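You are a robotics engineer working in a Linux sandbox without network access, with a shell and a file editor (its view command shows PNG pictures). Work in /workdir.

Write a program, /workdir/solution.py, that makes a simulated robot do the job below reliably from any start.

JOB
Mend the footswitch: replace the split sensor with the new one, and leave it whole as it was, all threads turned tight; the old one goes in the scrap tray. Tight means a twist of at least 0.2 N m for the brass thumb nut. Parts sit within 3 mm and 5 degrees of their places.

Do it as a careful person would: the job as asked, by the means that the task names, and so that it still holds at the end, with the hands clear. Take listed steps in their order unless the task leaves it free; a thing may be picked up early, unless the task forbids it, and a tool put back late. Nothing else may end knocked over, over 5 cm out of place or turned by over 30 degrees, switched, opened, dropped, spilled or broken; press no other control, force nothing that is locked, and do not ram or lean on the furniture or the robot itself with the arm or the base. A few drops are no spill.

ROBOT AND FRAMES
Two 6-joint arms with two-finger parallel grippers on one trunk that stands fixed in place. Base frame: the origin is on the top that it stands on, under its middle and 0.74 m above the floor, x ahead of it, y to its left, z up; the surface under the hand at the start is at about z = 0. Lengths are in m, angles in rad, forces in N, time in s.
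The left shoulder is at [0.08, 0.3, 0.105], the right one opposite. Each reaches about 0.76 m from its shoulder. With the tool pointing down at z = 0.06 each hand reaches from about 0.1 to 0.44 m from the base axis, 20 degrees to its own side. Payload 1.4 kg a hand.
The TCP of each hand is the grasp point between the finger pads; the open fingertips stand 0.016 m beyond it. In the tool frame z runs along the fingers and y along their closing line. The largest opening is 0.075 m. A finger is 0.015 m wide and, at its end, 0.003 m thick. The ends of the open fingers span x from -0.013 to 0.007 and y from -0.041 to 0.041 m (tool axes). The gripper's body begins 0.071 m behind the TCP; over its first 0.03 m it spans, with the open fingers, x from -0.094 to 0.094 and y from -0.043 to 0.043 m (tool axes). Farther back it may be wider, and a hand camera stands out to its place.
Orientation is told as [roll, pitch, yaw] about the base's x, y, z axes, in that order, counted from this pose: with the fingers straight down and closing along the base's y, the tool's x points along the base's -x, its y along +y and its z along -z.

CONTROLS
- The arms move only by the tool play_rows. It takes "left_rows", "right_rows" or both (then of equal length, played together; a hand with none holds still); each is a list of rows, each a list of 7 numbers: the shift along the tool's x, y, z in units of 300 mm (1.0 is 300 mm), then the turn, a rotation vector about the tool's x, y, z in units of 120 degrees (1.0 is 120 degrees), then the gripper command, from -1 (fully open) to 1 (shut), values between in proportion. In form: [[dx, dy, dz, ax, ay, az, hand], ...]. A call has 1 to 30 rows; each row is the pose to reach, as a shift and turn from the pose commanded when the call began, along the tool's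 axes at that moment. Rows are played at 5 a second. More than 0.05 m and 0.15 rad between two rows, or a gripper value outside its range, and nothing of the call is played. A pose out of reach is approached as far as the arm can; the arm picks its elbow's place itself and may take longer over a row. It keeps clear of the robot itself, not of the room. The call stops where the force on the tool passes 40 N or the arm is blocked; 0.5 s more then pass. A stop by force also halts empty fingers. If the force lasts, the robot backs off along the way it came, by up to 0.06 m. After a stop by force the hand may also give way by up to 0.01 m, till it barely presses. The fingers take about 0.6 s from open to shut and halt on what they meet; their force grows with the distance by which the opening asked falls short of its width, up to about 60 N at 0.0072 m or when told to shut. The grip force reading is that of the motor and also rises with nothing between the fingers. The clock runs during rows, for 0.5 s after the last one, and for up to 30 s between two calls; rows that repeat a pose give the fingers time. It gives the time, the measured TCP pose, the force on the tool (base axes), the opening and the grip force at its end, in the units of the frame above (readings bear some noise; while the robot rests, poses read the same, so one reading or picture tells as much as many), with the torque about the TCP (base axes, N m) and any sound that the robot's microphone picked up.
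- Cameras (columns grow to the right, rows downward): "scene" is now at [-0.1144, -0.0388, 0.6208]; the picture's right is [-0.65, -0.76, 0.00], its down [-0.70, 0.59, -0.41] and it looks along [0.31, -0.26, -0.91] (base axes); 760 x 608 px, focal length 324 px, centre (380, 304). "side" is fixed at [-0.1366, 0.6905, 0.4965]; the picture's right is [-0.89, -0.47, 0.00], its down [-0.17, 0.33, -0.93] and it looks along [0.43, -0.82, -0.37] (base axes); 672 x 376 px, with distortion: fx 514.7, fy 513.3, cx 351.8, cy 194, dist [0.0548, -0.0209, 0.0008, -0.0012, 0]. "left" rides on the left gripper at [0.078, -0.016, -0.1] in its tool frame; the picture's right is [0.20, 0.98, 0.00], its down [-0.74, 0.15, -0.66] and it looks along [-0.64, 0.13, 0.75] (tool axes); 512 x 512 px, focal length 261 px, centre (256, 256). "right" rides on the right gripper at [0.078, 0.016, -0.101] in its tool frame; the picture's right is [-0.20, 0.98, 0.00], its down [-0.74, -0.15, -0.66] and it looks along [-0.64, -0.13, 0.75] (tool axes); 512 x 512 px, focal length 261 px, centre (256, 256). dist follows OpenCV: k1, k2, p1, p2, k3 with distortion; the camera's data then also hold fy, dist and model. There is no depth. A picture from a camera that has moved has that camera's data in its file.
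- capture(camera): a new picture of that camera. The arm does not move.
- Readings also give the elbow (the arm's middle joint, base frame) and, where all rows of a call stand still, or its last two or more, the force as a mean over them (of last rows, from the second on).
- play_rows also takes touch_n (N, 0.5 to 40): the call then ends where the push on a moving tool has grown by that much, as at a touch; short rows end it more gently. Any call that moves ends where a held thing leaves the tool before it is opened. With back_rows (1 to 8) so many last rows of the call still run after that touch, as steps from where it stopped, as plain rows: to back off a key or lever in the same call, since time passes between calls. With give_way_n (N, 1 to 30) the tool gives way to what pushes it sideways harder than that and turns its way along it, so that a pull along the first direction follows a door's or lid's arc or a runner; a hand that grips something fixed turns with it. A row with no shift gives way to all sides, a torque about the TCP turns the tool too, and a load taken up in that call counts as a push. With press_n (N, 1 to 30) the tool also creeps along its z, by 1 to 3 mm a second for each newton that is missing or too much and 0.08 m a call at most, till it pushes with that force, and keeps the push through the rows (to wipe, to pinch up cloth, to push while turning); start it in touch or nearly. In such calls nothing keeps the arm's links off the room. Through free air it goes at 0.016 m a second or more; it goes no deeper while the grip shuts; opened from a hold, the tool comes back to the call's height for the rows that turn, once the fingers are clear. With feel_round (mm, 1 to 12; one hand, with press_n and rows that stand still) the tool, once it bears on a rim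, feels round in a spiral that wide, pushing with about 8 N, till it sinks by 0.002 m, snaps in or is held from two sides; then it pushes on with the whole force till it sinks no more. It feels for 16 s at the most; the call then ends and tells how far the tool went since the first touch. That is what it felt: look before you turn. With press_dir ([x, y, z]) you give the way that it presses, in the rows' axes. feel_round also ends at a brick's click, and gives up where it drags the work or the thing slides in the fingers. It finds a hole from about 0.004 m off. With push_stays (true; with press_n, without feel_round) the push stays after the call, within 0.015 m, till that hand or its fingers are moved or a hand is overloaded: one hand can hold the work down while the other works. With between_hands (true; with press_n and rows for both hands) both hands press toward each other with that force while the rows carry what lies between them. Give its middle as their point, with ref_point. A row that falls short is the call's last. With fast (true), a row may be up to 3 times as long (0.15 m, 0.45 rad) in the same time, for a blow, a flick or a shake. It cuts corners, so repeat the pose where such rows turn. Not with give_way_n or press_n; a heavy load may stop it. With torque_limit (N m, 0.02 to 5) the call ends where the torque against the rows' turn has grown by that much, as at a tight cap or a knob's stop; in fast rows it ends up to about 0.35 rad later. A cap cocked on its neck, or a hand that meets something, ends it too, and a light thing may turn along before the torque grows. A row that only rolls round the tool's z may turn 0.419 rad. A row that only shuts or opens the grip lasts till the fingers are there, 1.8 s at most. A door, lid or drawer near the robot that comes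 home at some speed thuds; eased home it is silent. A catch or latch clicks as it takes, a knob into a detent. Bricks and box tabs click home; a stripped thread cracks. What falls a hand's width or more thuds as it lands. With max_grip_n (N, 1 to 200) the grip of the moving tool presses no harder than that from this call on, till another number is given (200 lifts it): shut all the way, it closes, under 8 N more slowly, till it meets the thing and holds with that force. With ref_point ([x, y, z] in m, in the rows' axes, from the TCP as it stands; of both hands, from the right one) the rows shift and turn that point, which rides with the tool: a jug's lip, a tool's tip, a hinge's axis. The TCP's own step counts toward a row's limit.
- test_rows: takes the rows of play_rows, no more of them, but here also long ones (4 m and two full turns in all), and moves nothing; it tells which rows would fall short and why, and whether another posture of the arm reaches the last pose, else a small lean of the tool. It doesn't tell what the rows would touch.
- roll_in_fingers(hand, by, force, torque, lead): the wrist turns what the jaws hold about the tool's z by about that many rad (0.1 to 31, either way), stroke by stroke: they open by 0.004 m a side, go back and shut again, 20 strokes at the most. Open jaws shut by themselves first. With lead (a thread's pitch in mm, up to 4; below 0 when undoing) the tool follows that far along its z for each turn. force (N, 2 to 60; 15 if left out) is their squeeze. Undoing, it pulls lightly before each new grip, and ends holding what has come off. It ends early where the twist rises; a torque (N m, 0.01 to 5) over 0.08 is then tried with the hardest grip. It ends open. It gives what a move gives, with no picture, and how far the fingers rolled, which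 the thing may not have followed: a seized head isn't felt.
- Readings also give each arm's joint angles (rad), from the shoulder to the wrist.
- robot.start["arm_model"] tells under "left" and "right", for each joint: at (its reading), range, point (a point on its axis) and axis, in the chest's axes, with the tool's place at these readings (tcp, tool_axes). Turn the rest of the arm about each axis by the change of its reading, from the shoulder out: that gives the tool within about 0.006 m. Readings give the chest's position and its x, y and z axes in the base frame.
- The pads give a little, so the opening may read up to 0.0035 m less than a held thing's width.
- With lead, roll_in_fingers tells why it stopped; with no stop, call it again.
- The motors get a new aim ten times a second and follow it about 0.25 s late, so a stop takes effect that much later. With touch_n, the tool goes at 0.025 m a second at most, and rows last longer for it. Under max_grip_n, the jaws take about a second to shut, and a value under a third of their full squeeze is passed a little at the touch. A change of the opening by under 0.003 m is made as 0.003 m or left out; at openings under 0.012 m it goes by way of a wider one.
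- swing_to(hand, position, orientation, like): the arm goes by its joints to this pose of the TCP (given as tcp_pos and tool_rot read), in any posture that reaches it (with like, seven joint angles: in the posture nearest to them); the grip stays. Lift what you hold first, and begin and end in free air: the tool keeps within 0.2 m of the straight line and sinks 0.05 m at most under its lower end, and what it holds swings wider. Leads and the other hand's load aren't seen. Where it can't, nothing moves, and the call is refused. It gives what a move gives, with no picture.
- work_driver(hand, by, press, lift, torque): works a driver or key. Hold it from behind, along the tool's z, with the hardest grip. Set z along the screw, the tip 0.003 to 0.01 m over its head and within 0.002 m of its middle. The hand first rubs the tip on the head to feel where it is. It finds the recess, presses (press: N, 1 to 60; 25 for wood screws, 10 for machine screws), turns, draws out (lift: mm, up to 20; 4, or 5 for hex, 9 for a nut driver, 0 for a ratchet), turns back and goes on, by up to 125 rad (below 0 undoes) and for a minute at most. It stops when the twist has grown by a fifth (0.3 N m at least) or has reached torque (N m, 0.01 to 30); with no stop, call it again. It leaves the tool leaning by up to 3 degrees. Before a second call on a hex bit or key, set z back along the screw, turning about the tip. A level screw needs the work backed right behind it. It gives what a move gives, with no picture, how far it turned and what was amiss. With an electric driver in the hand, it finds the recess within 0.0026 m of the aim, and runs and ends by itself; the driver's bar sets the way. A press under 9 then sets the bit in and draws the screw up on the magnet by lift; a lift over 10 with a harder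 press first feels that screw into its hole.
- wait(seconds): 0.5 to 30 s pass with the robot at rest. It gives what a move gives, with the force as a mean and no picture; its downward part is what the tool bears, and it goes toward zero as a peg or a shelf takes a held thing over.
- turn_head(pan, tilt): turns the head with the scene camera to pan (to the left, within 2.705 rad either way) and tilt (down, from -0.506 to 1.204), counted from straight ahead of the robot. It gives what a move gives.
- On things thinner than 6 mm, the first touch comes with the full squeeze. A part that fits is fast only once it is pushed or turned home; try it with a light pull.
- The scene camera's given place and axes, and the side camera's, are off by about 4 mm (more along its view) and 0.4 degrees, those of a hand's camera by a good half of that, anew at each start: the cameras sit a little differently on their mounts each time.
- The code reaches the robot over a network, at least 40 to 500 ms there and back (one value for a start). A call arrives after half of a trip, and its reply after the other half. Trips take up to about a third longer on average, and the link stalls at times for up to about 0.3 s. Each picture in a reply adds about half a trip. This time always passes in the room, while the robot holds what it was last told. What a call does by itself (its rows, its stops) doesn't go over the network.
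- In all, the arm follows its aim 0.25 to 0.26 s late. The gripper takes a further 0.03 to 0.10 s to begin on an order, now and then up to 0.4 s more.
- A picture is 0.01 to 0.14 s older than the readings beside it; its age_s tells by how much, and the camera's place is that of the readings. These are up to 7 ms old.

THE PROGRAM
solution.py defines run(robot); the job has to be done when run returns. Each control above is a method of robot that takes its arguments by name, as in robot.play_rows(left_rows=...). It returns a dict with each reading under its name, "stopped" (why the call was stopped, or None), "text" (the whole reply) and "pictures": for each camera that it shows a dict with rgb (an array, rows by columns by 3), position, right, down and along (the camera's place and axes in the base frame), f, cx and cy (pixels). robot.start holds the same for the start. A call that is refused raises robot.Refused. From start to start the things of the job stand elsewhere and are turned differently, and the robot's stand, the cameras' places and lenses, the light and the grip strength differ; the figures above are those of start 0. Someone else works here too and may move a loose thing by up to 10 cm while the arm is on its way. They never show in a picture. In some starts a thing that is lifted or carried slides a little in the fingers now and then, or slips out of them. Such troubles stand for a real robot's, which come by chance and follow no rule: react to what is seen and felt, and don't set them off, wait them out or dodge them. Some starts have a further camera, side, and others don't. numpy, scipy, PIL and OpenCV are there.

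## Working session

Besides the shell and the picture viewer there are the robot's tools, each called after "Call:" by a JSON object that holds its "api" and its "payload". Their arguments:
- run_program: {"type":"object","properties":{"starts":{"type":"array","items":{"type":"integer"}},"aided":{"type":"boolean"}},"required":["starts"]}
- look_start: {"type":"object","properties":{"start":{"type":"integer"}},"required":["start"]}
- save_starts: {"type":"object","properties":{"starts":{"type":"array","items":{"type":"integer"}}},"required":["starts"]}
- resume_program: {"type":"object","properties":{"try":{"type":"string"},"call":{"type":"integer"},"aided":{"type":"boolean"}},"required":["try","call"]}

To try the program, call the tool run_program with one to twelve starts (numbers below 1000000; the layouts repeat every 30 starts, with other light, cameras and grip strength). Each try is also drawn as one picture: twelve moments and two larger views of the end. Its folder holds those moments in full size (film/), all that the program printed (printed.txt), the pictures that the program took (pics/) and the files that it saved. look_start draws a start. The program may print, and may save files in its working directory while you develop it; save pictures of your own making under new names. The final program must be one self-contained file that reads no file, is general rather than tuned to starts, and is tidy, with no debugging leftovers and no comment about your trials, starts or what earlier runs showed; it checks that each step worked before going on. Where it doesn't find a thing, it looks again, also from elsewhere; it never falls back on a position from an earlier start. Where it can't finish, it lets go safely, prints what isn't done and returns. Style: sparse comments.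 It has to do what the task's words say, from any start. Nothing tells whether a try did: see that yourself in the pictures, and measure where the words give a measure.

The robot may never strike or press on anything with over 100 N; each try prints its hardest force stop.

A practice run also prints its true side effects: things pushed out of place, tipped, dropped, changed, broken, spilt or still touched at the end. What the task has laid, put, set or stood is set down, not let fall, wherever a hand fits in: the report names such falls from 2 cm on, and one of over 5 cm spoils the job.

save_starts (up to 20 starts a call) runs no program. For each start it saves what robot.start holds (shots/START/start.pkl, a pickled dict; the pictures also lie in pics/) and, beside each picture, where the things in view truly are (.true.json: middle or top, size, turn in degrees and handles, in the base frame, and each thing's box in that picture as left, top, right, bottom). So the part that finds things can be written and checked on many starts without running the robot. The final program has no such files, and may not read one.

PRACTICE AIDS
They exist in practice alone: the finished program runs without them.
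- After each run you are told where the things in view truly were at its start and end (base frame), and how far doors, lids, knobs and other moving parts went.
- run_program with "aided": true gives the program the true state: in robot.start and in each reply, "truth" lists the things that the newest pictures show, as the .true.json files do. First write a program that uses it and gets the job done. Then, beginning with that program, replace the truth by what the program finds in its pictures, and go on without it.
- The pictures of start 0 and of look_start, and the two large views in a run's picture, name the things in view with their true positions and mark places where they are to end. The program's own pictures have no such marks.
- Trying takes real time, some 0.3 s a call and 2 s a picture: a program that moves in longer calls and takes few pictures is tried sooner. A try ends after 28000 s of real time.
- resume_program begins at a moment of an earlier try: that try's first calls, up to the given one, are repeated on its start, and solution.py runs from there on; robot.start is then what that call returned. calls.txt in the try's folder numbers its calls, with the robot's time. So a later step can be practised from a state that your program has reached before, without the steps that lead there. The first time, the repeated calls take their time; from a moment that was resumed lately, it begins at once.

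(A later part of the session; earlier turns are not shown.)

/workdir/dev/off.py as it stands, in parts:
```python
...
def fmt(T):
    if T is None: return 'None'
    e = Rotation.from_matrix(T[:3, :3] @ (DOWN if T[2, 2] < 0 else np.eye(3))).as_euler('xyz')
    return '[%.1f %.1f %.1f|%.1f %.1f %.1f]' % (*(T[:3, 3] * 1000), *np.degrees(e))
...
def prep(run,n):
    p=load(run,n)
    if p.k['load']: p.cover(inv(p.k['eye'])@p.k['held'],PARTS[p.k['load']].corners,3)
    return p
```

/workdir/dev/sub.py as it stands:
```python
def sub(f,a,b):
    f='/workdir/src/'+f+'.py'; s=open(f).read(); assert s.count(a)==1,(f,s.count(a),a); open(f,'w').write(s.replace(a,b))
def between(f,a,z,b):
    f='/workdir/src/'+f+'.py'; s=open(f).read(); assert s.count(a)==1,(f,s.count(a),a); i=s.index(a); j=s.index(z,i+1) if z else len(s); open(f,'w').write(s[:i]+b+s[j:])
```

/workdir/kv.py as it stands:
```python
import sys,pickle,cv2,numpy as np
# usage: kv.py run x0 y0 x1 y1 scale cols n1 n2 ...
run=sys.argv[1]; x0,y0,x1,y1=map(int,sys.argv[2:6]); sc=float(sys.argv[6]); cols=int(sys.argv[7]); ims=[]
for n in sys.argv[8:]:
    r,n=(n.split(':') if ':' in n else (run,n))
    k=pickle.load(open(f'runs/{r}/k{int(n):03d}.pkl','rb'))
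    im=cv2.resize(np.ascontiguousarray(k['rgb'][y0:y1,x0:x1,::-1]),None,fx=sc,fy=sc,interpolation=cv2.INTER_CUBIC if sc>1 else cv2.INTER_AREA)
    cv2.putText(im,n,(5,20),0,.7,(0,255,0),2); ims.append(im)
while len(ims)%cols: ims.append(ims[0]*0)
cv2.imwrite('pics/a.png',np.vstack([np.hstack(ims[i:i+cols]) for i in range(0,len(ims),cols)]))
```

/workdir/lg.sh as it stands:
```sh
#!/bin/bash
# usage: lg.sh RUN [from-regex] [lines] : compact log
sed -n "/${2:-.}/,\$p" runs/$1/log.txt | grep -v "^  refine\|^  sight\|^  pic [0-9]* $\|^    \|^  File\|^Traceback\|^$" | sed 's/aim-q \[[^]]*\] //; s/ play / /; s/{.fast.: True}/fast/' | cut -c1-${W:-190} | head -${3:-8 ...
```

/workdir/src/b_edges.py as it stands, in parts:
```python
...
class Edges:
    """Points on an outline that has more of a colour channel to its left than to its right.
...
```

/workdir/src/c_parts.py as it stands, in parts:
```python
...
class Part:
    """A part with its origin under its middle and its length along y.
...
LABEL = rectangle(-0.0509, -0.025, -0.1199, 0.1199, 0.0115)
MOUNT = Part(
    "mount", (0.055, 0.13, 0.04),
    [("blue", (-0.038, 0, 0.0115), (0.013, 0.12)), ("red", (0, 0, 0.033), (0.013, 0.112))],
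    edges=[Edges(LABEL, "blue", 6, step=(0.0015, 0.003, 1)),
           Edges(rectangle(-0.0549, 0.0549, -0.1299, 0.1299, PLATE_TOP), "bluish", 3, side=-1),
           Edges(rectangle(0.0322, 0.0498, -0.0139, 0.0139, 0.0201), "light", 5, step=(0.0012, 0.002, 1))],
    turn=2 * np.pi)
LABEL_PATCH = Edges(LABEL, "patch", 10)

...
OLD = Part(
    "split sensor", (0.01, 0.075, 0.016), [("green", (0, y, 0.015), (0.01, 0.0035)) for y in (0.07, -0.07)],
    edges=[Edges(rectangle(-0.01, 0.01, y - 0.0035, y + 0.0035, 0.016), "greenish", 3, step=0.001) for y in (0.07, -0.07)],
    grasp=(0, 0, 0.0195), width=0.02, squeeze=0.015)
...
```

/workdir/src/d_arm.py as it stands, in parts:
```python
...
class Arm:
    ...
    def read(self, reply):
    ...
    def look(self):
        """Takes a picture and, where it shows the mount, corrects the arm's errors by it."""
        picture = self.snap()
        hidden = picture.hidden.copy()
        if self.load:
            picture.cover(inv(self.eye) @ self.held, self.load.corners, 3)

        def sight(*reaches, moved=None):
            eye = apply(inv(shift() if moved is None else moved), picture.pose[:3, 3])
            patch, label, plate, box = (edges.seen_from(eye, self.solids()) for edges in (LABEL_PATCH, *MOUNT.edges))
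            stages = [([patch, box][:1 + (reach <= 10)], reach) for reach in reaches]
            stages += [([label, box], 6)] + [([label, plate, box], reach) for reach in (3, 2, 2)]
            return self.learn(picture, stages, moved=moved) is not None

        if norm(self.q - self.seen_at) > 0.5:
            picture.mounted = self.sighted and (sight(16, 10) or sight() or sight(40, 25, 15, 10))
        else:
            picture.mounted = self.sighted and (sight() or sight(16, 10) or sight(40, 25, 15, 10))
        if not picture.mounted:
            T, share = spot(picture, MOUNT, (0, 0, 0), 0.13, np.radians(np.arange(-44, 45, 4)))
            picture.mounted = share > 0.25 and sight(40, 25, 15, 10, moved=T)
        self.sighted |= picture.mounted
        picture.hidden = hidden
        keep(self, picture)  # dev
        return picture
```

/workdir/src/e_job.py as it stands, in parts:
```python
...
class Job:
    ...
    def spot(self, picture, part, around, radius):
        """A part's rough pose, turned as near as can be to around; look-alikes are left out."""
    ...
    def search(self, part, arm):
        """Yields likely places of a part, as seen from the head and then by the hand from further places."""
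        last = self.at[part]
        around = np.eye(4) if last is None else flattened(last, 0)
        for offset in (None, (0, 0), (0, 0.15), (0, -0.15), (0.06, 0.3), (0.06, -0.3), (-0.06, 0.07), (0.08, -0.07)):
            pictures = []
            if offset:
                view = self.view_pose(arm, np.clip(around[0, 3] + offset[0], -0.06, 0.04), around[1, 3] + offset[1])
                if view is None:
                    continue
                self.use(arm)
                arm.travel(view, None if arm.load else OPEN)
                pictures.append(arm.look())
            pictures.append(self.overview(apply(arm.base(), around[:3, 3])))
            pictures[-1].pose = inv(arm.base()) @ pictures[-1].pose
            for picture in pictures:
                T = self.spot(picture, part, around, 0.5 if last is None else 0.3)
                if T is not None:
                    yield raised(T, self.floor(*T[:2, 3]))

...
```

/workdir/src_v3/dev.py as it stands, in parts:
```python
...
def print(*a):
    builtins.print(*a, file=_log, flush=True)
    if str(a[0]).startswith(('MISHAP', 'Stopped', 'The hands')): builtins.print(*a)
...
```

Call:
{"api": "run_program", "payload": {"starts": [114,135,143], "aided": true}}

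```text
start 114: the program ran to its end; ended at 548 s after 306 calls; force stops 0; side effects: none; picture: runs/020_start114/film.png
truly, at the start (base frame, m): sensor middle [0.234, -0.023, 0.008], turned -29.0 degrees; red pressure bar middle [0.257, -0.34, 0.037], turned -90.0 degrees; brass thumb nut middle [0.257, -0.243, 0.039], turned -90.0 degrees; brass thumb nut middle [0.257, -0.437, 0.039], turned -90.0 degrees; split sensor middle [0.257, -0.34, 0.019], turned -90.0 degrees; scrap tray top [0.259, -0.617, 0.004], turned -102.0 degrees; red lead middle [0.344, 0.31, 0.003]; yellow lead middle [0.344, 0.24, 0.003]; teal t-shirt middle [0.53, -0.216, 0.046], its own corners (two of the hem, then the upper outer ends) [[0.629, -0.259, 0.002], [0.597, -0.24, 0.002], [0.627, -0.177, 0.031], [0.626, -0.19, 0.004]], the middle of its top edge [0.472, -0.195, 0.079], 13% lying open; green lead middle [0.344, 0.17, 0.003]; sensor mount middle [0.257, -0.34, 0.022], turned -90.0 degrees; red jack plug middle [0.217, 0.288, 0.007], turned -95.0 degrees; yellow jack plug middle [0.217, 0.262, 0.007], turned -96.0 degrees; red jack plug middle [0.217, 0.332, 0.007], turned -95.0 degrees; yellow jack plug middle [0.217, 0.218, 0.007], turned -114.0 degrees; green jack plug middle [0.217, 0.192, 0.007], turned -111.0 degrees
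truly, at the end (base frame, m): sensor middle [0.257, -0.34, 0.019], turned -90.0 degrees; red pressure bar middle [0.256, -0.339, 0.037], turned -90.0 degrees; brass thumb nut middle [0.256, -0.243, 0.039], turned -159.0 degrees; brass thumb nut middle [0.256, -0.437, 0.039], turned 154.0 degrees; split sensor middle [0.259, -0.617, 0.012], turned -102.0 degrees; scrap tray top [0.259, -0.617, 0.004], turned -102.0 degrees; sensor mount middle [0.256, -0.34, 0.022], turned -90.0 degrees; red lead middle [0.344, 0.31, 0.003]; yellow lead middle [0.344, 0.24, 0.003]; green lead middle [0.344, 0.17, 0.003]; red jack plug middle [0.217, 0.288, 0.007], turned -95.0 degrees; yellow jack plug middle [0.217, 0.262, 0.007], turned -96.0 degrees; red jack plug middle [0.217, 0.332, 0.007], turned -95.0 degrees; yellow jack plug middle [0.217, 0.218, 0.007], turned -114.0 degrees; green jack plug middle [0.217, 0.192, 0.007], turned -111.0 degrees; green jack plug middle [0.217, 0.148, 0.007], turned -101.0 degrees

start 135: the program ran to its end; ended at 304 s after 118 calls; force stops 0; side effects: none; picture: runs/020_start135/film.png
truly, at the start (base frame, m): sensor middle [0.214, 0.332, 0.008], turned -108.0 degrees; red pressure bar middle [0.207, 0.06, 0.037], turned -90.0 degrees; brass thumb nut middle [0.207, 0.157, 0.039], turned -90.0 degrees; brass thumb nut middle [0.207, -0.037, 0.039], turned -90.0 degrees; split sensor middle [0.207, 0.06, 0.019], turned -90.0 degrees; scrap tray top [0.202, -0.209, 0.004], turned -78.0 degrees; footswitch leaflet middle [0.494, -0.217, 0.133], turned -95.0 degrees; teal t-shirt middle [0.48, 0.184, 0.046], its own corners (two of the hem, then the upper outer ends) [[0.579, 0.141, 0.002], [0.547, 0.16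, 0.002], [0.577, 0.223, 0.031], [0.576, 0.21, 0.004]], the middle of its top edge [0.422, 0.205, 0.079], 13% lying open; scrap tray middle [0.202, -0.209, 0.014], turned -78.0 degrees; green lead middle [0.294, 0.57, 0.003]; sensor mount middle [0.207, 0.06, 0.022], turned -90.0 degrees; green jack plug middle [0.167, 0.548, 0.007], turned -101.0 degrees; blue lead middle [0.294, -0.545, 0.003]; yellow lead middle [0.294, 0.64, 0.003]; blue jack plug middle [0.167, -0.523, 0.007], turned 94.0 degrees; green jack plug middle [0.167, 0.592, 0.007], turned -111.0 degrees
truly, at the end (base frame, m): sensor middle [0.214, 0.332, 0.008], turned -108.0 degrees; red pressure bar middle [0.292, 0.101, 0.01], turned -90.0 degrees; brass thumb nut middle [0.244, 0.171, 0.018], turned -66.0 degrees; brass thumb nut middle [0.243, -0.048, 0.018], turned 60.0 degrees; split sensor middle [0.207, 0.06, 0.019], turned -90.0 degrees; scrap tray top [0.202, -0.209, 0.004], turned -78.0 degrees; scrap tray middle [0.202, -0.209, 0.014], turned -78.0 degrees; blue lead middle [0.294, -0.545, 0.003]; blue jack plug middle [0.167, -0.523, 0.007], turned 94.0 degrees; green jack plug middle [0.167, 0.548, 0.007], turned -101.0 degrees; green lead middle [0.294, 0.57, 0.003]; blue jack plug middle [0.167, -0.567, 0.007], turned -94.0 degrees; footswitch leaflet middle [0.494, -0.217, 0.133], turned -95.0 degrees; green jack plug middle [0.167, 0.592, 0.007], turned -111.0 degrees; teal t-shirt middle [0.48, 0.184, 0.046], its own corners (two of the hem, then the upper outer ends) [[0.579, 0.141, 0.002], [0.547, 0.16, 0.002], [0.577, 0.223, 0.031], [0.576, 0.21, 0.004]], the middle of its top edge [0.422, 0.205, 0.079], 13% lying open; yellow jack plug middle [0.167, 0.618, 0.007], turned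 -114.0 degrees
Stopped: the split sensor is not to be found within reach. Not done: scrap the split sensor; fit the new sensor; put back the bar; put back and tighten the left nut; put back and tighten the right nut.

start 143: the program ran to its end; ended at 330 s after 121 calls; force stops 0; side effects: none; picture: runs/020_start143/film.png
truly, at the start (base frame, m): sensor middle [0.211, 0.354, 0.008], turned 16.0 degrees; red pressure bar middle [0.207, 0.06, 0.037], turned -90.0 degrees; brass thumb nut middle [0.207, 0.157, 0.039], turned -90.0 degrees; brass thumb nut middle [0.207, -0.037, 0.039], turned -90.0 degrees; split sensor middle [0.207, 0.06, 0.019], turned -90.0 degrees; scrap tray top [0.21, -0.224, 0.004], turned -78.0 degrees; footswitch leaflet middle [0.496, -0.238, 0.133], turned -91.0 degrees; teal t-shirt middle [0.48, 0.184, 0.046], its own corners (two of the hem, then the upper outer ends) [[0.579, 0.141, 0.002], [0.547, 0.16, 0.002], [0.577, 0.223, 0.031], [0.576, 0.21, 0.004]], the middle of its top edge [0.422, 0.205, 0.079], 13% lying open; scrap tray middle [0.21, -0.224, 0.014], turned -78.0 degrees; blue lead middle [0.294, -0.545, 0.003]; green lead middle [0.294, 0.57, 0.003]; sensor mount middle [0.207, 0.06, 0.022], turned -90.0 degrees; blue jack plug middle [0.167, -0.523, 0.007], turned 94.0 degrees; green jack plug middle [0.167, 0.548, 0.007], turned -101.0 degrees; blue jack plug middle [0.167, -0.567, 0.007], turned -94.0 degrees; yellow lead middle [0.294, 0.64, 0.003]
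truly, at the end (base frame, m): sensor middle [0.211, 0.354, 0.008], turned 16.0 degrees; red pressure bar middle [0.29, 0.102, 0.01], turned -90.0 degrees; brass thumb nut middle [0.243, 0.172, 0.018], turned 22.0 degrees; brass thumb nut middle [0.244, -0.048, 0.018], turned 26.0 degrees; split sensor middle [0.207, 0.06, 0.019], turned -90.0 degrees; scrap tray top [0.21, -0.224, 0.004], turned -78.0 degrees; scrap tray middle [0.21, -0.224, 0.014], turned -78.0 degrees; blue lead middle [0.294, -0.545, 0.003]; blue jack plug middle [0.167, -0.523, 0.007], turned 94.0 degrees; green lead middle [0.294, 0.57, 0.003]; footswitch leaflet middle [0.496, -0.238, 0.133], turned -91.0 degrees; blue jack plug middle [0.167, -0.567, 0.007], turned -94.0 degrees; teal t-shirt middle [0.481, 0.182, 0.044], its own corners (two of the hem, then the upper outer ends) [[0.579, 0.141, 0.002], [0.547, 0.16, 0.002], [0.578, 0.223, 0.03], [0.577, 0.21, 0.004]], the middle of its top edge [0.421, 0.2, 0.07], 13% lying open; sensor mount middle [0.207, 0.06, 0.022], turned -90.0 degrees; red jack plug middle [0.167, 0.688, 0.007], turned -95.0 degrees; empty drink can middle [0.002, -0.12, 0.058], turned -15.0 degrees
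Stopped: the split sensor is not to be found within reach. Not done: scrap the split sensor; fit the new sensor; put back the bar; put back and tighten the left nut; put back and tighten the right nut.
```

```bash
cd /workdir; sed -n '/checkpoint baroff/,$p' runs/020_start135/log.txt | sed 's/aim-q \[[^]]*\] //' | cut -c1-150 | head -50; echo; sed -n '/checkpoint baroff/,$p' runs/020_start143/log.txt | sed 's/aim-q \[[^]]*\] //' | cut -c1-150 | head -40
```

```text
=== checkpoint baroff call 84 sim 242.7 real 416
  247s play l 16  [58.7 304.6 124.9|0.4 0.4 17.9] w24.6 F [0.3, 0.6, 0.2] M -0.05 G 0.1  
  249s play r 7  [60.0 -422.1 125.3|-0.2 0.1 -17.4] w74.9 F [3.3, 0.0, 1.4] M -0.04 G 0.1  
  252s play r 13  [-25.1 -52.6 124.8|0.2 -0.4 67.4] w74.9 F [-1.0, -3.7, -1.9] M -0.02 G 0.1  
eye [ 1.76  2.62  4.7  -0.12  0.41 -0.38] 124 146
  spot mount [72.0 42.0 0.0|0.0 0.0 0.0] 0.1
  pic 22 
  256s play r 8  [-22.2 -52.2 99.3|-0.1 0.3 118.8] w74.9 F [1.4, 3.2, 1.4] M -0.05 G 0.1  
  spot mount [76.0 54.0 0.0|0.0 0.0 0.0] 0.21
  pic 23 
  260s play r 16  [-21.2 -52.5 98.2|-0.3 0.3 15.6] w74.9 F [1.4, 3.4, 1.4] M 0.06 G 0.1  
  spot mount [4.0 12.0 0.0|0.0 0.0 0.0] 0.13
  pic 24 
  264s play r 11  [-22.8 -51.7 123.8|0.0 0.5 90.1] w74.9 F [0.1, 0.2, -1.4] M -0.01 G 0.0  
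  spot mount [0.0 16.0 0.0|0.0 0.0 0.0] 0.05
  pic 25 
  267s play r 7  [-22.5 -50.4 109.0|0.2 0.3 44.2] w74.9 F [1.6, 2.0, 0.5] M 0.0 G 0.0  
  spot mount [70.0 60.0 0.0|0.0 0.0 0.0] 0.24
  pic 26 
  271s play r 7  [-0.5 -0.1 90.5|-0.2 -0.1 89.8] w44.1 F [-0.6, -4.8, -0.8] M -0.03 G 0.0  
  spot mount [-2.0 -86.0 0.0|0.0 0.0 0.0] 0.03
  pic 27 
  spot split sensor [-20.0 14.0 11.0|0.0 0.0 16.0] 0.23
  spot split sensor [-26.0 12.0 11.0|0.0 0.0 20.0] 0.29
  refine [-24.8 11.0 12.0|-0.1 -0.0 -159.8] 7 54
  refine [-24.5 13.1 2.1|-0.7 -0.0 -159.9] 7 54
  refine [-26.3 0.8 33.4|0.1 0.0 -160.4] 3 54
  spot split sensor [186.0 69.0 0.0|0.0 0.0 0.0] 0.06
  277s play r 6  [0.1 -147.7 114.8|0.2 -0.0 53.8] w74.9 F [0.2, 1.8, 0.6] M 0.06 G 0.0  
  spot mount [72.0 36.0 0.0|0.0 0.0 0.0] 0.2
  pic 28 
  spot split sensor [9.0 21.0 0.0|0.0 0.0 0.0] 0.18
  spot split sensor None 0
  283s play r 6  [39.0 -301.1 115.0|-0.4 0.2 16.4] w74.9 F [0.8, 1.2, 0.3] M -0.09 G 0.1  
  spot mount [100.0 -8.0 0.0|0.0 0.0 -24.0] 0.03
  pic 29 
  spot split sensor [228.0 -144.0 0.0|0.0 0.0 88.0] 0.0
  spot split sensor None 0
  289s play r 8  [37.4 -69.0 115.0|0.2 -0.0 56.8] w74.9 F [-1.9, -3.4, -1.4] M -0.05 G 0.0  
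  spot mount [74.0 48.0 0.0|0.0 0.0 0.0] 0.21
  pic 30 
  spot split sensor [3.0 -123.0 0.0|0.0 0.0 0.0] 0.53
  294s play r 5  [1.9 -122.4 87.6|-0.2 -0.0 89.9] w44.1 F [1.8, 1.5, -0.4] M -0.05 G 0.0  
  spot mount [-62.0 114.0 0.0|0.0 0.0 12.0] 0.0
  pic 31 
  spot split sensor [11.0 -119.0 10.2|0.0 0.0 8.0] 0.18
  spot split sensor [11.0 -119.0 10.2|0.0 0.0 8.0] 0.18
  spot split sensor None 0
Stopped: the split sensor is not to be found within reach. Not done: scrap the split sensor; fit the new sensor; put back the bar; put back and tighte
  299s play l 1  [59.5 304.9 125.4|0.3 0.2 18.0] w38.6 F [-1.0, 0.4, -0.4] M 0.01 G 0.0  

=== checkpoint baroff call 84 sim 250.2 real 406
  255s play l 17  [47.6 308.1 124.9|0.4 0.3 17.7] w24.5 F [0.0, -0.9, -0.4] M -0.06 G 0.0  
  256s play r 5  [63.6 -425.9 124.4|-0.2 0.1 -17.3] w75.1 F [1.8, -0.5, 1.4] M -0.04 G 0.0  
  260s play r 13  [-22.8 -53.6 125.2|0.2 -0.3 68.2] w75.1 F [-1.4, -2.3, -0.7] M -0.02 G 0.1  
eye [ 3.73 -0.7   1.64 -0.73  0.06 -2.04] 116 146
  spot mount [70.0 48.0 0.0|0.0 0.0 4.0] 0.1
  pic 23 
  264s play r 8  [-22.6 -55.0 97.5|0.1 0.4 119.6] w75.1 F [-0.2, -0.5, -0.4] M -0.01 G 0.0  
  spot mount [74.0 54.0 0.0|0.0 0.0 4.0] 0.2
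  pic 24 
  270s play r 16  [-21.9 -54.3 97.7|-0.3 0.2 16.3] w75.1 F [2.1, 3.5, 0.8] M 0.03 G 0.1  
  spot mount [4.0 10.0 0.0|0.0 0.0 4.0] 0.13
  pic 25 
  274s play r 11  [-21.8 -53.8 122.6|0.0 0.7 90.8] w75.1 F [-0.6, -0.8, -1.0] M -0.03 G 0.0  
  spot mount [4.0 18.0 0.0|0.0 0.0 4.0] 0.08
  pic 26 
  278s play r 7  [-20.8 -55.3 106.3|-0.3 0.6 44.8] w75.1 F [0.9, 2.1, 0.1] M 0.02 G 0.0  
  spot mount [66.0 54.0 0.0|0.0 0.0 4.0] 0.21
  pic 27 
  281s play r 7  [-1.1 -0.3 89.9|-0.2 0.2 90.2] w43.9 F [-1.9, -4.4, -1.8] M -0.08 G 0.1  
  spot mount [12.0 -90.0 0.0|0.0 0.0 4.0] 0.04
  pic 28 
  spot split sensor [-16.0 8.0 11.0|0.0 0.0 20.0] 0.28
  refine [-15.1 6.3 17.1|0.7 0.0 -159.8] 9 54
  refine [-15.2 8.0 6.1|-0.1 0.0 -160.4] 8 54
  refine [-17.7 -2.6 36.3|0.7 0.0 -160.6] 4 54
  spot split sensor None 0
  288s play r 6  [-0.0 -149.3 114.1|0.0 0.2 55.0] w75.1 F [0.3, 1.8, 0.7] M 0.02 G 0.0  
  spot mount [0.0 8.0 0.0|0.0 0.0 4.0] 0.22
  pic 29 
  spot split sensor [9.0 18.0 0.0|0.0 0.0 0.0] 0.16
  spot split sensor None 0
  295s play r 6  [39.5 -301.3 114.5|-0.4 -0.1 17.8] w75.1 F [1.7, 0.9, 0.6] M -0.05 G 0.1  
  spot mount [86.0 -4.0 0.0|0.0 0.0 -20.0] 0.03
  pic 30 
  spot split sensor [252.0 159.0 0.0|0.0 0.0 52.0] 0.46
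  301s play r 6  [63.8 -426.8 124.9|0.2 -0.1 -17.3] w75.1 F [-1.6, 1.0, -1.1] M -0.02 G 0.0  
  304s play l 9  [229.8 173.5 86.3|-0.3 -0.1 -37.9] w43.5 F [-1.1, 0.8, -0.8] M -0.03 G 0.0  
  sight [229.8 173.5 86.3|-0.3 -0.1 -37.9] was [229.8 173.5 86.3|-0.3 -0.1 -37.9] (0, 0)
  sight [229.8 173.5 86.3|-0.3 -0.1 -37.9] was [229.8 173.5 86.3|-0.3 -0.1 -37.9] (0, 0)
```

```bash
cd /workdir; python3 kv.py 020_start135 0 0 512 512 0.9 4 22 23 24 25 26 27 28 30
```

```text
(no output)
```

View /workdir/pics/a.png

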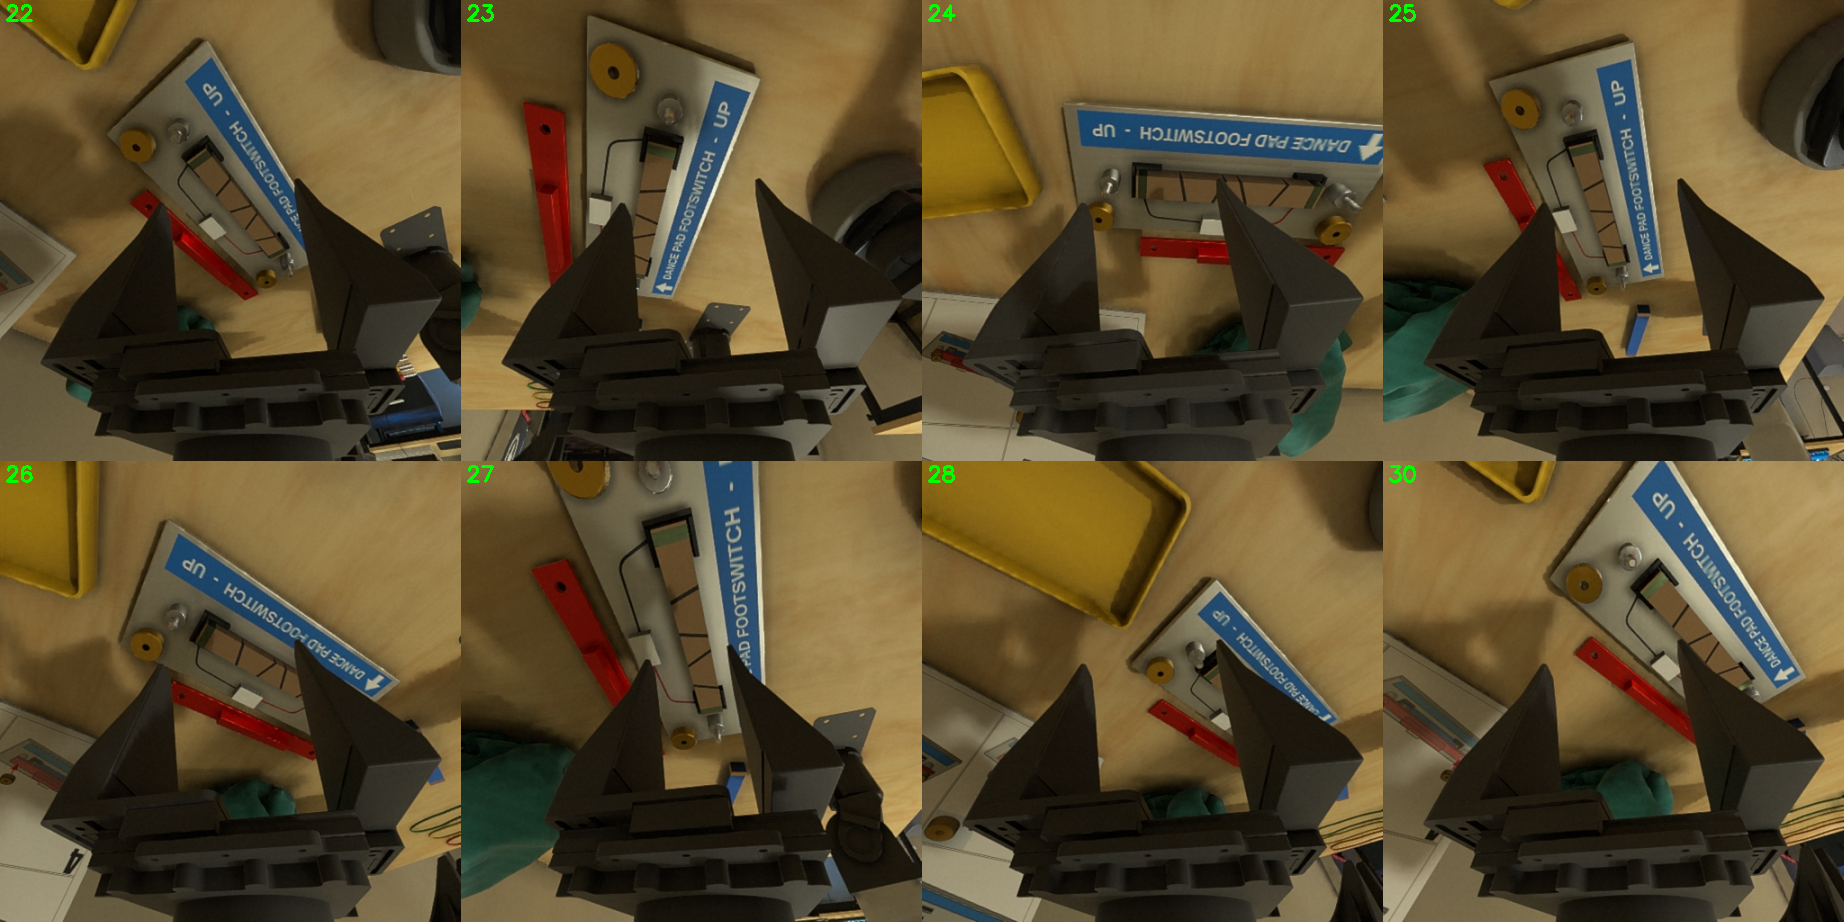

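```bash
cd /workdir; python3 - <<'E'
exec(open('/workdir/dev/sub.py').read())
sub('c_parts','''LABEL_PATCH = Edges(LABEL, "patch", 10)''','''BARE_MOUNT = Part("mount", MOUNT.size, MOUNT.patches[:1])
LABEL_PATCH = Edges(LABEL, "patch", 10)''')
sub('d_arm','T, share = spot(picture, MOUNT, (0, 0, 0), 0.13,','T, share = spot(picture, BARE_MOUNT, (0, 0, 0), 0.13,')
sub('e_job','0.5 if last is None else 0.3)','0.5 if last is None else 0.15 if part is OLD else 0.3)')
E
cat > dev/t15.py <<'E'
exec(open('dev/off.py').read())
for run,ns in (('020_start135',range(22,32)),('020_start143',range(23,31)),('020_start114',range(0,100,9))):
    for n in ns:
        p=prep(run,n); print(run,n,fmt(p.tool),end=' '); spot(p,BARE_MOUNT,(0,0,0),0.13,np.radians(np.arange(-44,45,4)))
E
python3 dev/t15.py; W=150 ./lg.sh 020_start114 "checkpoint undo1" 200 | grep -v "fast\|spot" | cut -c1-125 | head -130
```

```text
020_start135 22 [-25.1 -52.6 124.8|0.2 -0.4 67.4]   spot mount [2.0 14.0 0.0|0.0 0.0 0.0] 0.46
020_start135 23 [-22.2 -52.2 99.3|-0.1 0.3 118.8]   spot mount [-2.0 18.0 0.0|0.0 0.0 0.0] 0.53
020_start135 24 [-21.2 -52.5 98.2|-0.3 0.3 15.6]   spot mount [4.0 12.0 0.0|0.0 0.0 0.0] 0.66
020_start135 25 [-22.8 -51.7 123.8|0.0 0.5 90.1]   spot mount [2.0 16.0 0.0|0.0 0.0 0.0] 0.56
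020_start135 26 [-22.5 -50.4 109.0|0.2 0.3 44.2]   spot mount [4.0 14.0 0.0|0.0 0.0 0.0] 0.52
020_start135 27 [-0.5 -0.1 90.5|-0.2 -0.1 89.8]   spot mount [-2.0 -48.0 0.0|0.0 0.0 0.0] 0.34
020_start135 28 [0.1 -147.7 114.8|0.2 -0.0 53.8]   spot mount [4.0 10.0 0.0|0.0 0.0 0.0] 0.36
020_start135 29 [39.0 -301.1 115.0|-0.4 0.2 16.4]   spot mount [86.0 92.0 0.0|0.0 0.0 24.0] 0.0
020_start135 30 [37.4 -69.0 115.0|0.2 -0.0 56.8]   spot mount [2.0 10.0 0.0|0.0 0.0 0.0] 0.55
020_start135 31 [1.9 -122.4 87.6|-0.2 -0.0 89.9]   spot mount [-6.0 18.0 0.0|0.0 0.0 4.0] 0.08
020_start143 23 [-22.8 -53.6 125.2|0.2 -0.3 68.2]   spot mount [6.0 10.0 0.0|0.0 0.0 4.0] 0.46
020_start143 24 [-22.6 -55.0 97.5|0.1 0.4 119.6]   spot mount [0.0 24.0 0.0|0.0 0.0 4.0] 0.6
020_start143 25 [-21.9 -54.3 97.7|-0.3 0.2 16.3]   spot mount [4.0 10.0 0.0|0.0 0.0 4.0] 0.67
020_start143 26 [-21.8 -53.8 122.6|0.0 0.7 90.8]   spot mount [4.0 18.0 0.0|0.0 0.0 4.0] 0.62
020_start143 27 [-20.8 -55.3 106.3|-0.3 0.6 44.8]   spot mount [6.0 10.0 0.0|0.0 0.0 4.0] 0.61
020_start143 28 [-1.1 -0.3 89.9|-0.2 0.2 90.2]   spot mount [8.0 -38.0 0.0|0.0 0.0 4.0] 0.38
020_start143 29 [-0.0 -149.3 114.1|0.0 0.2 55.0]   spot mount [0.0 8.0 0.0|0.0 0.0 4.0] 0.5
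020_start143 30 [39.5 -301.3 114.5|-0.4 -0.1 17.8]   spot mount [84.0 8.0 0.0|0.0 0.0 -36.0] 0.0
020_start114 0 [-2.7 6.8 125.2|1.1 -0.8 -3.2]   spot mount [0.0 0.0 0.0|0.0 0.0 0.0] 0.67
020_start114 9 [34.7 109.7 68.8|0.1 0.4 29.9]   spot mount [0.0 0.0 0.0|0.0 0.0 0.0] 0.19
020_start114 18 [-1.4 27.8 68.8|-0.2 0.1 -90.0]   spot mount [0.0 0.0 0.0|0.0 0.0 0.0] 0.4
020_start114 27 [7.0 -258.4 66.6|-0.1 -0.3 -98.5]   spot mount [-98.0 66.0 0.0|0.0 0.0 44.0] 0.0
020_start114 36 [0.1 1.1 41.2|-0.2 0.2 -90.0]   spot mount [0.0 -10.0 0.0|0.0 0.0 0.0] 0.37
020_start114 45 [-1.5 27.9 70.7|-0.4 -0.3 -90.1]   spot mount [0.0 0.0 0.0|0.0 0.0 0.0] 0.27
020_start114 54 [35.6 108.1 86.8|-0.3 0.4 29.7]   spot mount [0.0 0.0 0.0|0.0 0.0 0.0] 0.19
020_start114 63 [-0.5 96.3 57.6|0.4 -0.2 140.8]   spot mount [0.0 -16.0 0.0|0.0 0.0 0.0] 0.33
020_start114 72 [35.7 -107.8 30.6|-0.1 0.3 -30.0]   spot mount [0.0 0.0 0.0|0.0 0.0 0.0] 0.19
020_start114 81 [-1.4 -97.3 51.0|0.5 -0.1 91.1]   spot mount [0.0 0.0 0.0|0.0 0.0 0.0] 0.2
=== checkpoint undo1 call 67 sim 210.4 real 352
  213s r 10  [-0.2 28.4 101.3|0.2 0.2 -90.1] w24.2 F [1.2, 0.2, 0.9] M -0.02 G 0.0  
  215s r 3  [-1.3 27.1 68.8|-0.3 0.0 -90.0] w24.2 F [0.6, 0.5, 0.6] M -0.03 G 0.1  
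  217s r 2  [0.5 29.0 53.9|-0.3 0.2 -89.6] w24.2 F [0.5, 0.3, 1.9] M 0.03 G 0.0  
  218s r 1  [0.5 28.7 53.4|-0.4 0.3 -89.8] w11.3 F [-0.9, -0.8, 2.9] M -0.02 G 41.4  
  held [-0.1 0.2 1.2|0.3 -0.0 -0.0] 0.59 [0.1 -0.1 26.8|-0.0 0.4 0.1]
  220s r 2  [-0.2 26.5 61.2|-0.7 0.2 -90.4] w11.3 F [-0.2, 0.6, -1.7] M -0.02 G 41.3  
  221s r 2  [-0.3 28.5 74.9|-0.7 0.2 -89.8] w11.3 F [-0.9, -0.1, -0.4] M -0.02 G 41.7  
  pic 20 red pressure bar [0.257, -0.34, 0.058] yaw -90.0 tilt 0 z [0.048, 0.067]
  held [-0.1 0.2 1.2|0.3 -0.0 -0.0] 0.72 [-0.1 -0.1 47.8|-0.1 0.6 0.2]
  223s r 4  [84.2 69.1 71.9|-0.7 0.3 -89.8] w11.3 F [-3.6, -0.5, -2.2] M 0.05 G 41.6  
  pic 21 red pressure bar [0.34, -0.298, 0.055] yaw -90.0 tilt 1 z [0.045, 0.064]
  held [0.0 0.2 1.2|0.3 -0.0 -0.0] 0.74 [83.8 40.7 44.9|-0.0 0.9 0.0]
  225s r 4  [83.7 66.3 33.6|-0.5 -0.0 -90.0] w11.3 F [0.6, 0.3, 0.4] M 0.0 G 41.6  
  225s r 1  [83.3 68.3 27.4|-0.2 0.2 -89.9] w11.3 F [-0.8, -0.3, 0.3] M 0.0 G 41.3  
  226s r 1  [83.4 67.9 26.3|-0.2 0.2 -90.0] w11.3 F [-1.5, 0.9, 3.5] M -0.01 G 41.4  
  227s r 1  [84.2 67.5 26.2|-0.1 0.2 -90.0] w25.4 F [-0.6, -0.8, 1.2] M 0.02 G 0.0  
  229s r 5  [83.6 66.7 78.2|-0.2 0.2 -89.7] w25.4 F [0.0, 0.5, -0.7] M 0.0 G 0.0  
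=== checkpoint baroff call 84 sim 228.7 real 384
  234s r 12  [1.4 -1.3 115.7|-0.2 0.0 -12.5] w74.9 F [1.8, 0.7, -0.3] M 0.0 G 0.1  
  240s r 12  [-0.6 -1.6 89.2|-0.1 -0.0 -89.9] w43.7 F [1.3, 0.0, 0.9] M 0.03 G 0.0  
  242s r 3  [-0.7 1.0 49.3|-0.1 0.3 -89.4] w43.7 F [-0.5, 0.3, 0.8] M -0.02 G 0.0  
  244s r 2  [-0.8 -1.2 30.2|-0.3 -0.2 -90.4] w43.7 F [0.4, 0.0, 0.0] M 0.02 G 0.0  
  245s r 1  [-0.6 -2.0 30.2|-0.3 -0.1 -90.6] w18.3 F [0.4, 0.1, 2.6] M -0.01 G 36.9  
  held [0.0 -0.4 -0.3|-0.2 0.0 -0.5] 0.67 [-0.4 -0.4 11.0|0.2 0.2 0.0]
  247s r 2  [-0.3 -0.2 38.2|-0.3 0.0 -90.4] w18.3 F [1.3, 0.5, -2.0] M 0.01 G 35.8  
  248s r 5  [0.1 -2.1 66.7|-0.4 -0.1 -90.9] w18.3 F [0.5, 0.0, -1.3] M -0.02 G 36.2  
  pic 26 split sensor [0.256, -0.342, 0.055] yaw -90.0 tilt 0 z [0.047, 0.064]
  held [-0.3 -0.4 -0.3|-0.2 0.0 -0.4] 0.64 [0.5 -2.3 47.5|0.0 0.3 -0.4]
  251s r 9  [7.0 -258.4 66.6|-0.1 -0.3 -98.5] w18.3 F [-1.0, 3.5, -1.6] M -0.04 G 36.2  
  pic 27 split sensor [0.265, -0.597, 0.053] yaw -98.0 tilt 0 z [0.045, 0.062]
  held [-0.3 -0.4 -0.3|-0.2 0.0 -0.4] 0.63 [7.4 -258.1 47.4|-0.1 0.0 -8.1]
  254s r 1  [0.7 -281.3 67.2|0.3 -0.4 -102.8] w18.3 F [-1.3, 3.3, -1.1] M 0.02 G 36.9  
  pic 28 split sensor [0.258, -0.62, 0.054] yaw -102.0 tilt 0 z [0.045, 0.062]
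  held [-0.3 -0.4 -0.3|-0.2 0.0 -0.4] 0.57 [1.1 -281.2 48.0|-0.3 -0.3 -12.4]
  258s r 3  [1.5 -278.4 31.5|-0.3 -0.2 -102.2] w18.3 F [-0.3, -1.2, 0.7] M 0.0 G 36.6  
  258s r 1  [1.6 -279.0 27.0|-0.3 -0.2 -102.7] w18.3 F [0.0, 0.1, 0.4] M 0.02 G 36.3  
  259s r 1  [2.1 -279.4 25.9|-0.2 -0.3 -102.5] w18.3 F [0.4, -2.6, 5.0] M -0.06 G 36.2  
  260s r 1  [1.7 -278.8 24.2|-0.2 -0.1 -102.4] w33.5 F [1.0, -0.4, 0.7] M -0.01 G 0.0  
  262s r 6  [1.9 -278.3 77.8|-0.7 0.3 -102.6] w33.5 F [0.8, -0.8, -1.3] M 0.0 G 0.0  
=== checkpoint scrap call 110 sim 261.8 real 448
  268s r 20  [-17.3 311.9 86.4|-0.0 0.5 -30.1] w44.5 F [-2.9, -2.5, -0.6] M 0.01 G 0.0  
  270s r 4  [-23.9 317.5 39.8|0.1 0.1 -29.1] w44.5 F [0.1, -0.4, 0.8] M 0.0 G 0.0  
  272s r 3  [-22.9 317.2 19.7|-0.3 -0.2 -28.7] w44.5 F [0.1, 0.1, 0.4] M 0.01 G 0.0  
  274s r 1  [-23.0 317.3 19.4|-0.5 -0.1 -28.7] w18.7 F [-1.3, -0.3, 1.7] M -0.05 G 38.3  
  held [-0.1 1.0 -0.8|0.2 0.0 0.1] 0.72 [-22.7 317.0 0.5|-0.2 0.4 61.2]
  275s r 2  [-24.5 316.6 24.7|-0.9 0.1 -28.6] w18.3 F [1.5, 1.1, -1.2] M 0.01 G 38.4  
  277s r 6  [-24.3 315.9 65.2|-0.9 0.1 -28.6] w18.3 F [0.2, -0.4, -1.5] M -0.02 G 37.8  
  pic 33 sensor [0.233, -0.025, 0.053] yaw -29.0 tilt 0 z [0.045, 0.061]
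  held [-0.2 1.0 -0.8|0.2 0.0 0.0] 0.7 [-23.1 315.4 46.3|-0.2 0.9 61.3]
  280s r 11  [-0.5 -0.8 66.3|-0.3 0.2 -90.0] w18.3 F [-2.3, 0.2, -1.6] M -0.02 G 38.4  
  pic 34 sensor [0.256, -0.34, 0.057] yaw -90.0 tilt 1 z [0.047, 0.066]
  held [-0.1 1.1 -0.8|0.2 0.0 0.0] 0.74 [-0.3 -1.6 47.4|0.1 0.2 -0.1]
  281s r 3  [-1.3 1.4 41.6|-0.4 0.2 -89.9] w18.3 F [-0.5, -0.5, 0.3] M -0.02 G 37.7  
  pic 35 sensor [0.255, -0.338, 0.032] yaw -90.0 tilt 1 z [0.023, 0.042]
  held [-0.1 1.0 -0.8|0.2 0.0 -0.0] 0.75 [-1.0 0.5 23.0|0.1 0.3 0.0]
  miss 1.18
  283s r 1  [0.2 1.4 41.2|-0.2 0.1 -90.0] w18.3 F [-0.9, -0.3, -0.3] M 0.0 G 38.3  
  pic 36 sensor [0.256, -0.339, 0.032] yaw -90.0 tilt 1 z [0.023, 0.041]
  held [-0.1 1.1 -0.8|0.2 0.0 -0.0] 0.72 [0.1 0.1 22.5|-0.0 0.1 0.0]
  miss 0.15
  284s r 3  [0.0 0.2 32.3|-0.2 0.4 -90.0] w18.3 F [1.4, -1.8, 2.1] M 0.05 G 37.4  
  pic 37 sensor [0.256, -0.339, 0.023] yaw -90.0 tilt 1 z [0.014, 0.033]
  held [-0.0 1.0 -0.8|0.2 0.0 -0.0] 0.63 [-0.1 0.2 13.7|0.3 0.2 0.1]
  285s r 1  [0.5 1.3 30.8|-0.2 0.2 -89.6] w18.3 F [-0.8, -0.4, 1.1] M 0.0 G 38.0  
  pic 38 sensor [0.257, -0.339, 0.021] yaw -90.0 tilt 1 z [0.012, 0.031]
  held [-0.0 1.1 -0.8|0.2 0.0 -0.0] 0.64 [0.5 -0.5 12.4|0.0 0.1 0.2]
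  287s r 1  [0.9 1.0 28.9|-0.1 0.0 -90.2] w33.5 F [0.1, -1.9, 1.6] M -0.01 G 0.0  
  288s r 4  [1.5 1.7 71.1|-0.1 0.3 -89.9] w33.5 F [-0.3, -0.2, -0.8] M -0.01 G 0.0  
=== checkpoint new call 133 sim 287.9 real 504
  290s r 1  [2.1 0.5 77.6|-0.1 0.3 -89.8] w33.5 F [-0.7, 0.7, -1.9] M 0.0 G 0.0  
  291s r 4  [84.0 67.5 85.6|0.0 -0.0 -90.0] w24.6 F [-3.4, -0.5, -0.9] M 0.05 G 0.0  
  293s r 3  [83.6 66.9 41.6|-0.0 -0.0 -89.8] w24.6 F [1.2, 0.4, 1.7] M -0.03 G 0.1  
  294s r 2  [83.0 67.4 25.1|-0.3 -0.2 -89.7] w24.6 F [-1.0, 0.1, 0.9] M 0.0 G 0.0  
  296s r 1  [82.9 67.6 24.7|-0.4 -0.2 -89.7] w11.3 F [-1.4, -0.5, 3.1] M 0.03 G 39.4  
  held [-0.2 -1.0 0.0|-0.1 -0.0 -0.2] 0.66 [82.5 40.5 -0.8|-0.1 0.5 0.5]
  297s r 2  [81.1 66.6 30.1|-1.1 -0.3 -89.8] w11.3 F [-0.8, 0.4, -2.4] M -0.02 G 40.0  
  299s r 7  [82.0 67.9 71.8|-0.9 -0.1 -89.6] w11.3 F [0.5, -0.6, -1.4] M 0.0 G 39.2  
  pic 43 red pressure bar [0.339, -0.299, 0.056] yaw -89.0 tilt 1 z [0.046, 0.066]
  held [-0.1 -1.0 0.0|-0.1 -0.0 -0.2] 0.74 [82.9 40.2 47.1|-0.1 0.6 0.4]
  301s r 4  [-1.1 26.5 70.4|-0.4 -0.4 -90.5] w11.3 F [1.6, 0.0, -0.5] M -0.04 G 39.3  
  pic 44 red pressure bar [0.255, -0.339, 0.054] yaw -90.0 tilt 1 z [0.044, 0.064]
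  held [-0.2 -1.0 0.0|-0.1 -0.0 -0.2] 0.72 [-1.7 0.8 45.3|-0.2 0.4 0.1]
  302s r 1  [-1.4 27.9 70.7|-0.4 -0.3 -90.1] w11.3 F [-0.9, 0.5, -1.7] M 0.02 G 39.6  
  pic 45 red pressure bar [0.255, -0.339, 0.054] yaw -90.0 tilt 1 z [0.044, 0.064]
  held [-0.2 -1.0 0.0|-0.1 -0.0 -0.2] 0.7 [-1.5 0.8 45.3|-0.2 0.4 0.1]
  miss 1.91
  303s r 1  [0.5 25.9 73.0|0.1 -0.0 -90.1] w11.3 F [-1.3, -0.4, -1.7] M -0.04 G 39.7  
  pic 46 red pressure bar [0.257, -0.341, 0.056] yaw -90.0 tilt 0 z [0.046, 0.066]
  held [-0.2 -1.0 0.0|-0.1 -0.0 -0.2] 0.68 [0.9 -1.3 47.4|0.0 -0.2 -0.0]
  miss 1.58
  304s r 1  [-0.9 27.2 71.2|-0.0 -0.2 -90.1] w11.3 F [0.2, -0.1, -0.3] M 0.06 G 39.3  
  pic 47 red pressure bar [0.255, -0.34, 0.054] yaw -90.0 tilt 1 z [0.044, 0.065]
  held [-0.2 -1.0 0.0|-0.1 -0.0 -0.2] 0.69 [-1.2 -0.5 45.9|-0.0 0.0 -0.1]
  miss 1.53
  306s r 1  [-1.8 28.1 71.4|-0.3 -0.0 -90.2] w11.3 F [-1.6, -0.3, -1.5] M 0.0 G 39.0  
  pic 48 red pressure bar [0.255, -0.339, 0.054] yaw -90.0 tilt 1 z [0.044, 0.064]
  held [-0.2 -1.0 0.0|-0.1 -0.0 -0.2] 0.71 [-1.6 0.9 45.7|0.1 0.2 0.1]
  miss 1.92
  307s r 1  [0.9 26.6 72.4|-0.4 -0.1 -90.2] w11.3 F [-2.3, 0.7, -2.7] M 0.0 G 39.6  
  pic 49 red pressure bar [0.257, -0.339, 0.055] yaw -90.0 tilt 1 z [0.045, 0.065]
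  held [-0.2 -1.0 0.1|-0.1 -0.0 -0.2] 0.69 [1.1 0.3 46.6|0.2 0.3 0.0]
  miss 1.19
  308s r 1  [-0.1 26.8 71.3|-0.4 0.0 -90.4] w11.3 F [1.7, 0.1, -1.2] M -0.02 G 39.3  
  pic 50 red pressure bar [0.256, -0.339, 0.054] yaw -90.0 tilt 1 z [0.044, 0.065]
  held [-0.2 -1.0 0.1|-0.1 -0.0 -0.2] 0.69 [-0.3 0.3 45.8|0.2 0.3 -0.1]
  miss 0.53
  310s r 3  [-1.2 27.5 64.4|0.0 -0.5 -90.1] w11.3 F [-0.6, 0.2, 3.0] M -0.02 G 39.0  
  pic 51 red pressure bar [0.255, -0.34, 0.049] yaw -90.0 tilt 2 z [0.035, 0.063]
  held [-0.2 -1.0 0.1|-0.1 -0.0 -0.2] 0.28 [-1.3 -0.4 39.5|-0.4 -0.0 -0.1]
  311s r 3  [-0.4 27.8 53.7|-0.1 0.4 -90.3] w11.3 F [-0.9, -0.7, 3.5] M 0.06 G 39.6  
  held [-0.4 -0.8 0.1|-0.1 -0.0 -0.2] 0.49 [0.1 0.9 27.8|0.5 0.1 -0.1]
  313s r 1  [-0.5 28.2 51.7|-0.4 0.5 -90.3] w24.6 F [1.4, -0.8, 0.2] M 0.0 G 0.0  
  314s r 2  [-0.6 27.4 70.6|-0.3 0.5 -90.2] w24.6 F [0.3, 0.5, -0.8] M 0.01 G 0.0  
=== checkpoint baron call 165 sim 313.7 real 568
  316s r 1  [0.0 27.8 78.1|-0.4 0.5 -90.0] w24.6 F [-0.1, 0.1, -1.1] M 0.03 G 0.0  
  320s r 18  [35.5 111.1 86.1|-0.1 0.3 29.9] w38.6 F [-1.1, -0.5, -1.0] M -0.06 G 0.0  
  322s r 3  [34.4 111.6 46.8|0.0 0.2 29.9] w38.6 F [-0.2, 0.4, 0.9] M 0.04 G 0.1  
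  323s r 2  [35.3 109.5 31.0|0.1 0.2 29.8] w38.6 F [-0.6, 1.4, 1.0] M 0.02 G 0.2  
  324s r 1  [35.1 109.4 30.7|0.2 0.3 30.0] w26.1 F [0.0, -0.2, 1.2] M 0.0 G 28.4  
  held [0.2 0.9 -0.1|0.4 -0.0 -0.0] 0.81 [35.6 110.8 10.2|-0.0 -0.2 120.2]
  326s r 2  [35.8 109.9 36.9|0.2 0.6 30.2] w26.1 F [-1.6, 0.0, -2.4] M -0.01 G 28.4  
  327s r 5  [34.5 111.1 65.7|0.4 0.7 30.3] w26.1 F [0.1, 0.0, -1.9] M 0.06 G 28.1  
  pic 57 brass thumb nut [0.291, -0.229, 0.053] yaw -134.0 tilt 0 z [0.046, 0.061]
  held [0.2 1.7 0.8|1.2 0.0 -0.0] 0.76 [36.3 111.2 45.1|-0.6 -0.3 120.1]
  328s r 2  [-1.9 95.2 67.4|-0.0 1.2 29.9] w26.1 F [0.3, 0.0, 0.3] M -0.04 G 29.0  
  pic 58 brass thumb nut [0.254, -0.244, 0.055] yaw -134.0 tilt 1 z [0.048, 0.062]
  held [0.2 1.7 0.8|1.2 0.0 -0.0] 0.75 [-0.9 96.4 46.8|0.1 -0.0 120.2]
  330s r 1  [-2.1 96.5 67.2|0.0 1.3 30.0] w26.1 F [-1.5, 0.2, -2.3] M 0.03 G 28.5  
  pic 59 brass thumb nut [0.254, -0.244, 0.055] yaw -134.0 tilt 1 z [0.048, 0.062]Traceback (most recent call last):
  File "/workdir/dev/t15.py", line 4, in <module>
    p=prep(run,n); print(run,n,fmt(p.tool),end=' '); spot(p,BARE_MOUNT,(0,0,0),0.13,np.radians(np.arange(-44,45,4)))
  File "<string>", line 46, in prep
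  File "<string>", line 12, in load
FileNotFoundError: [Errno 2] No such file or directory: 'runs/020_start114/k090.pkl'
```

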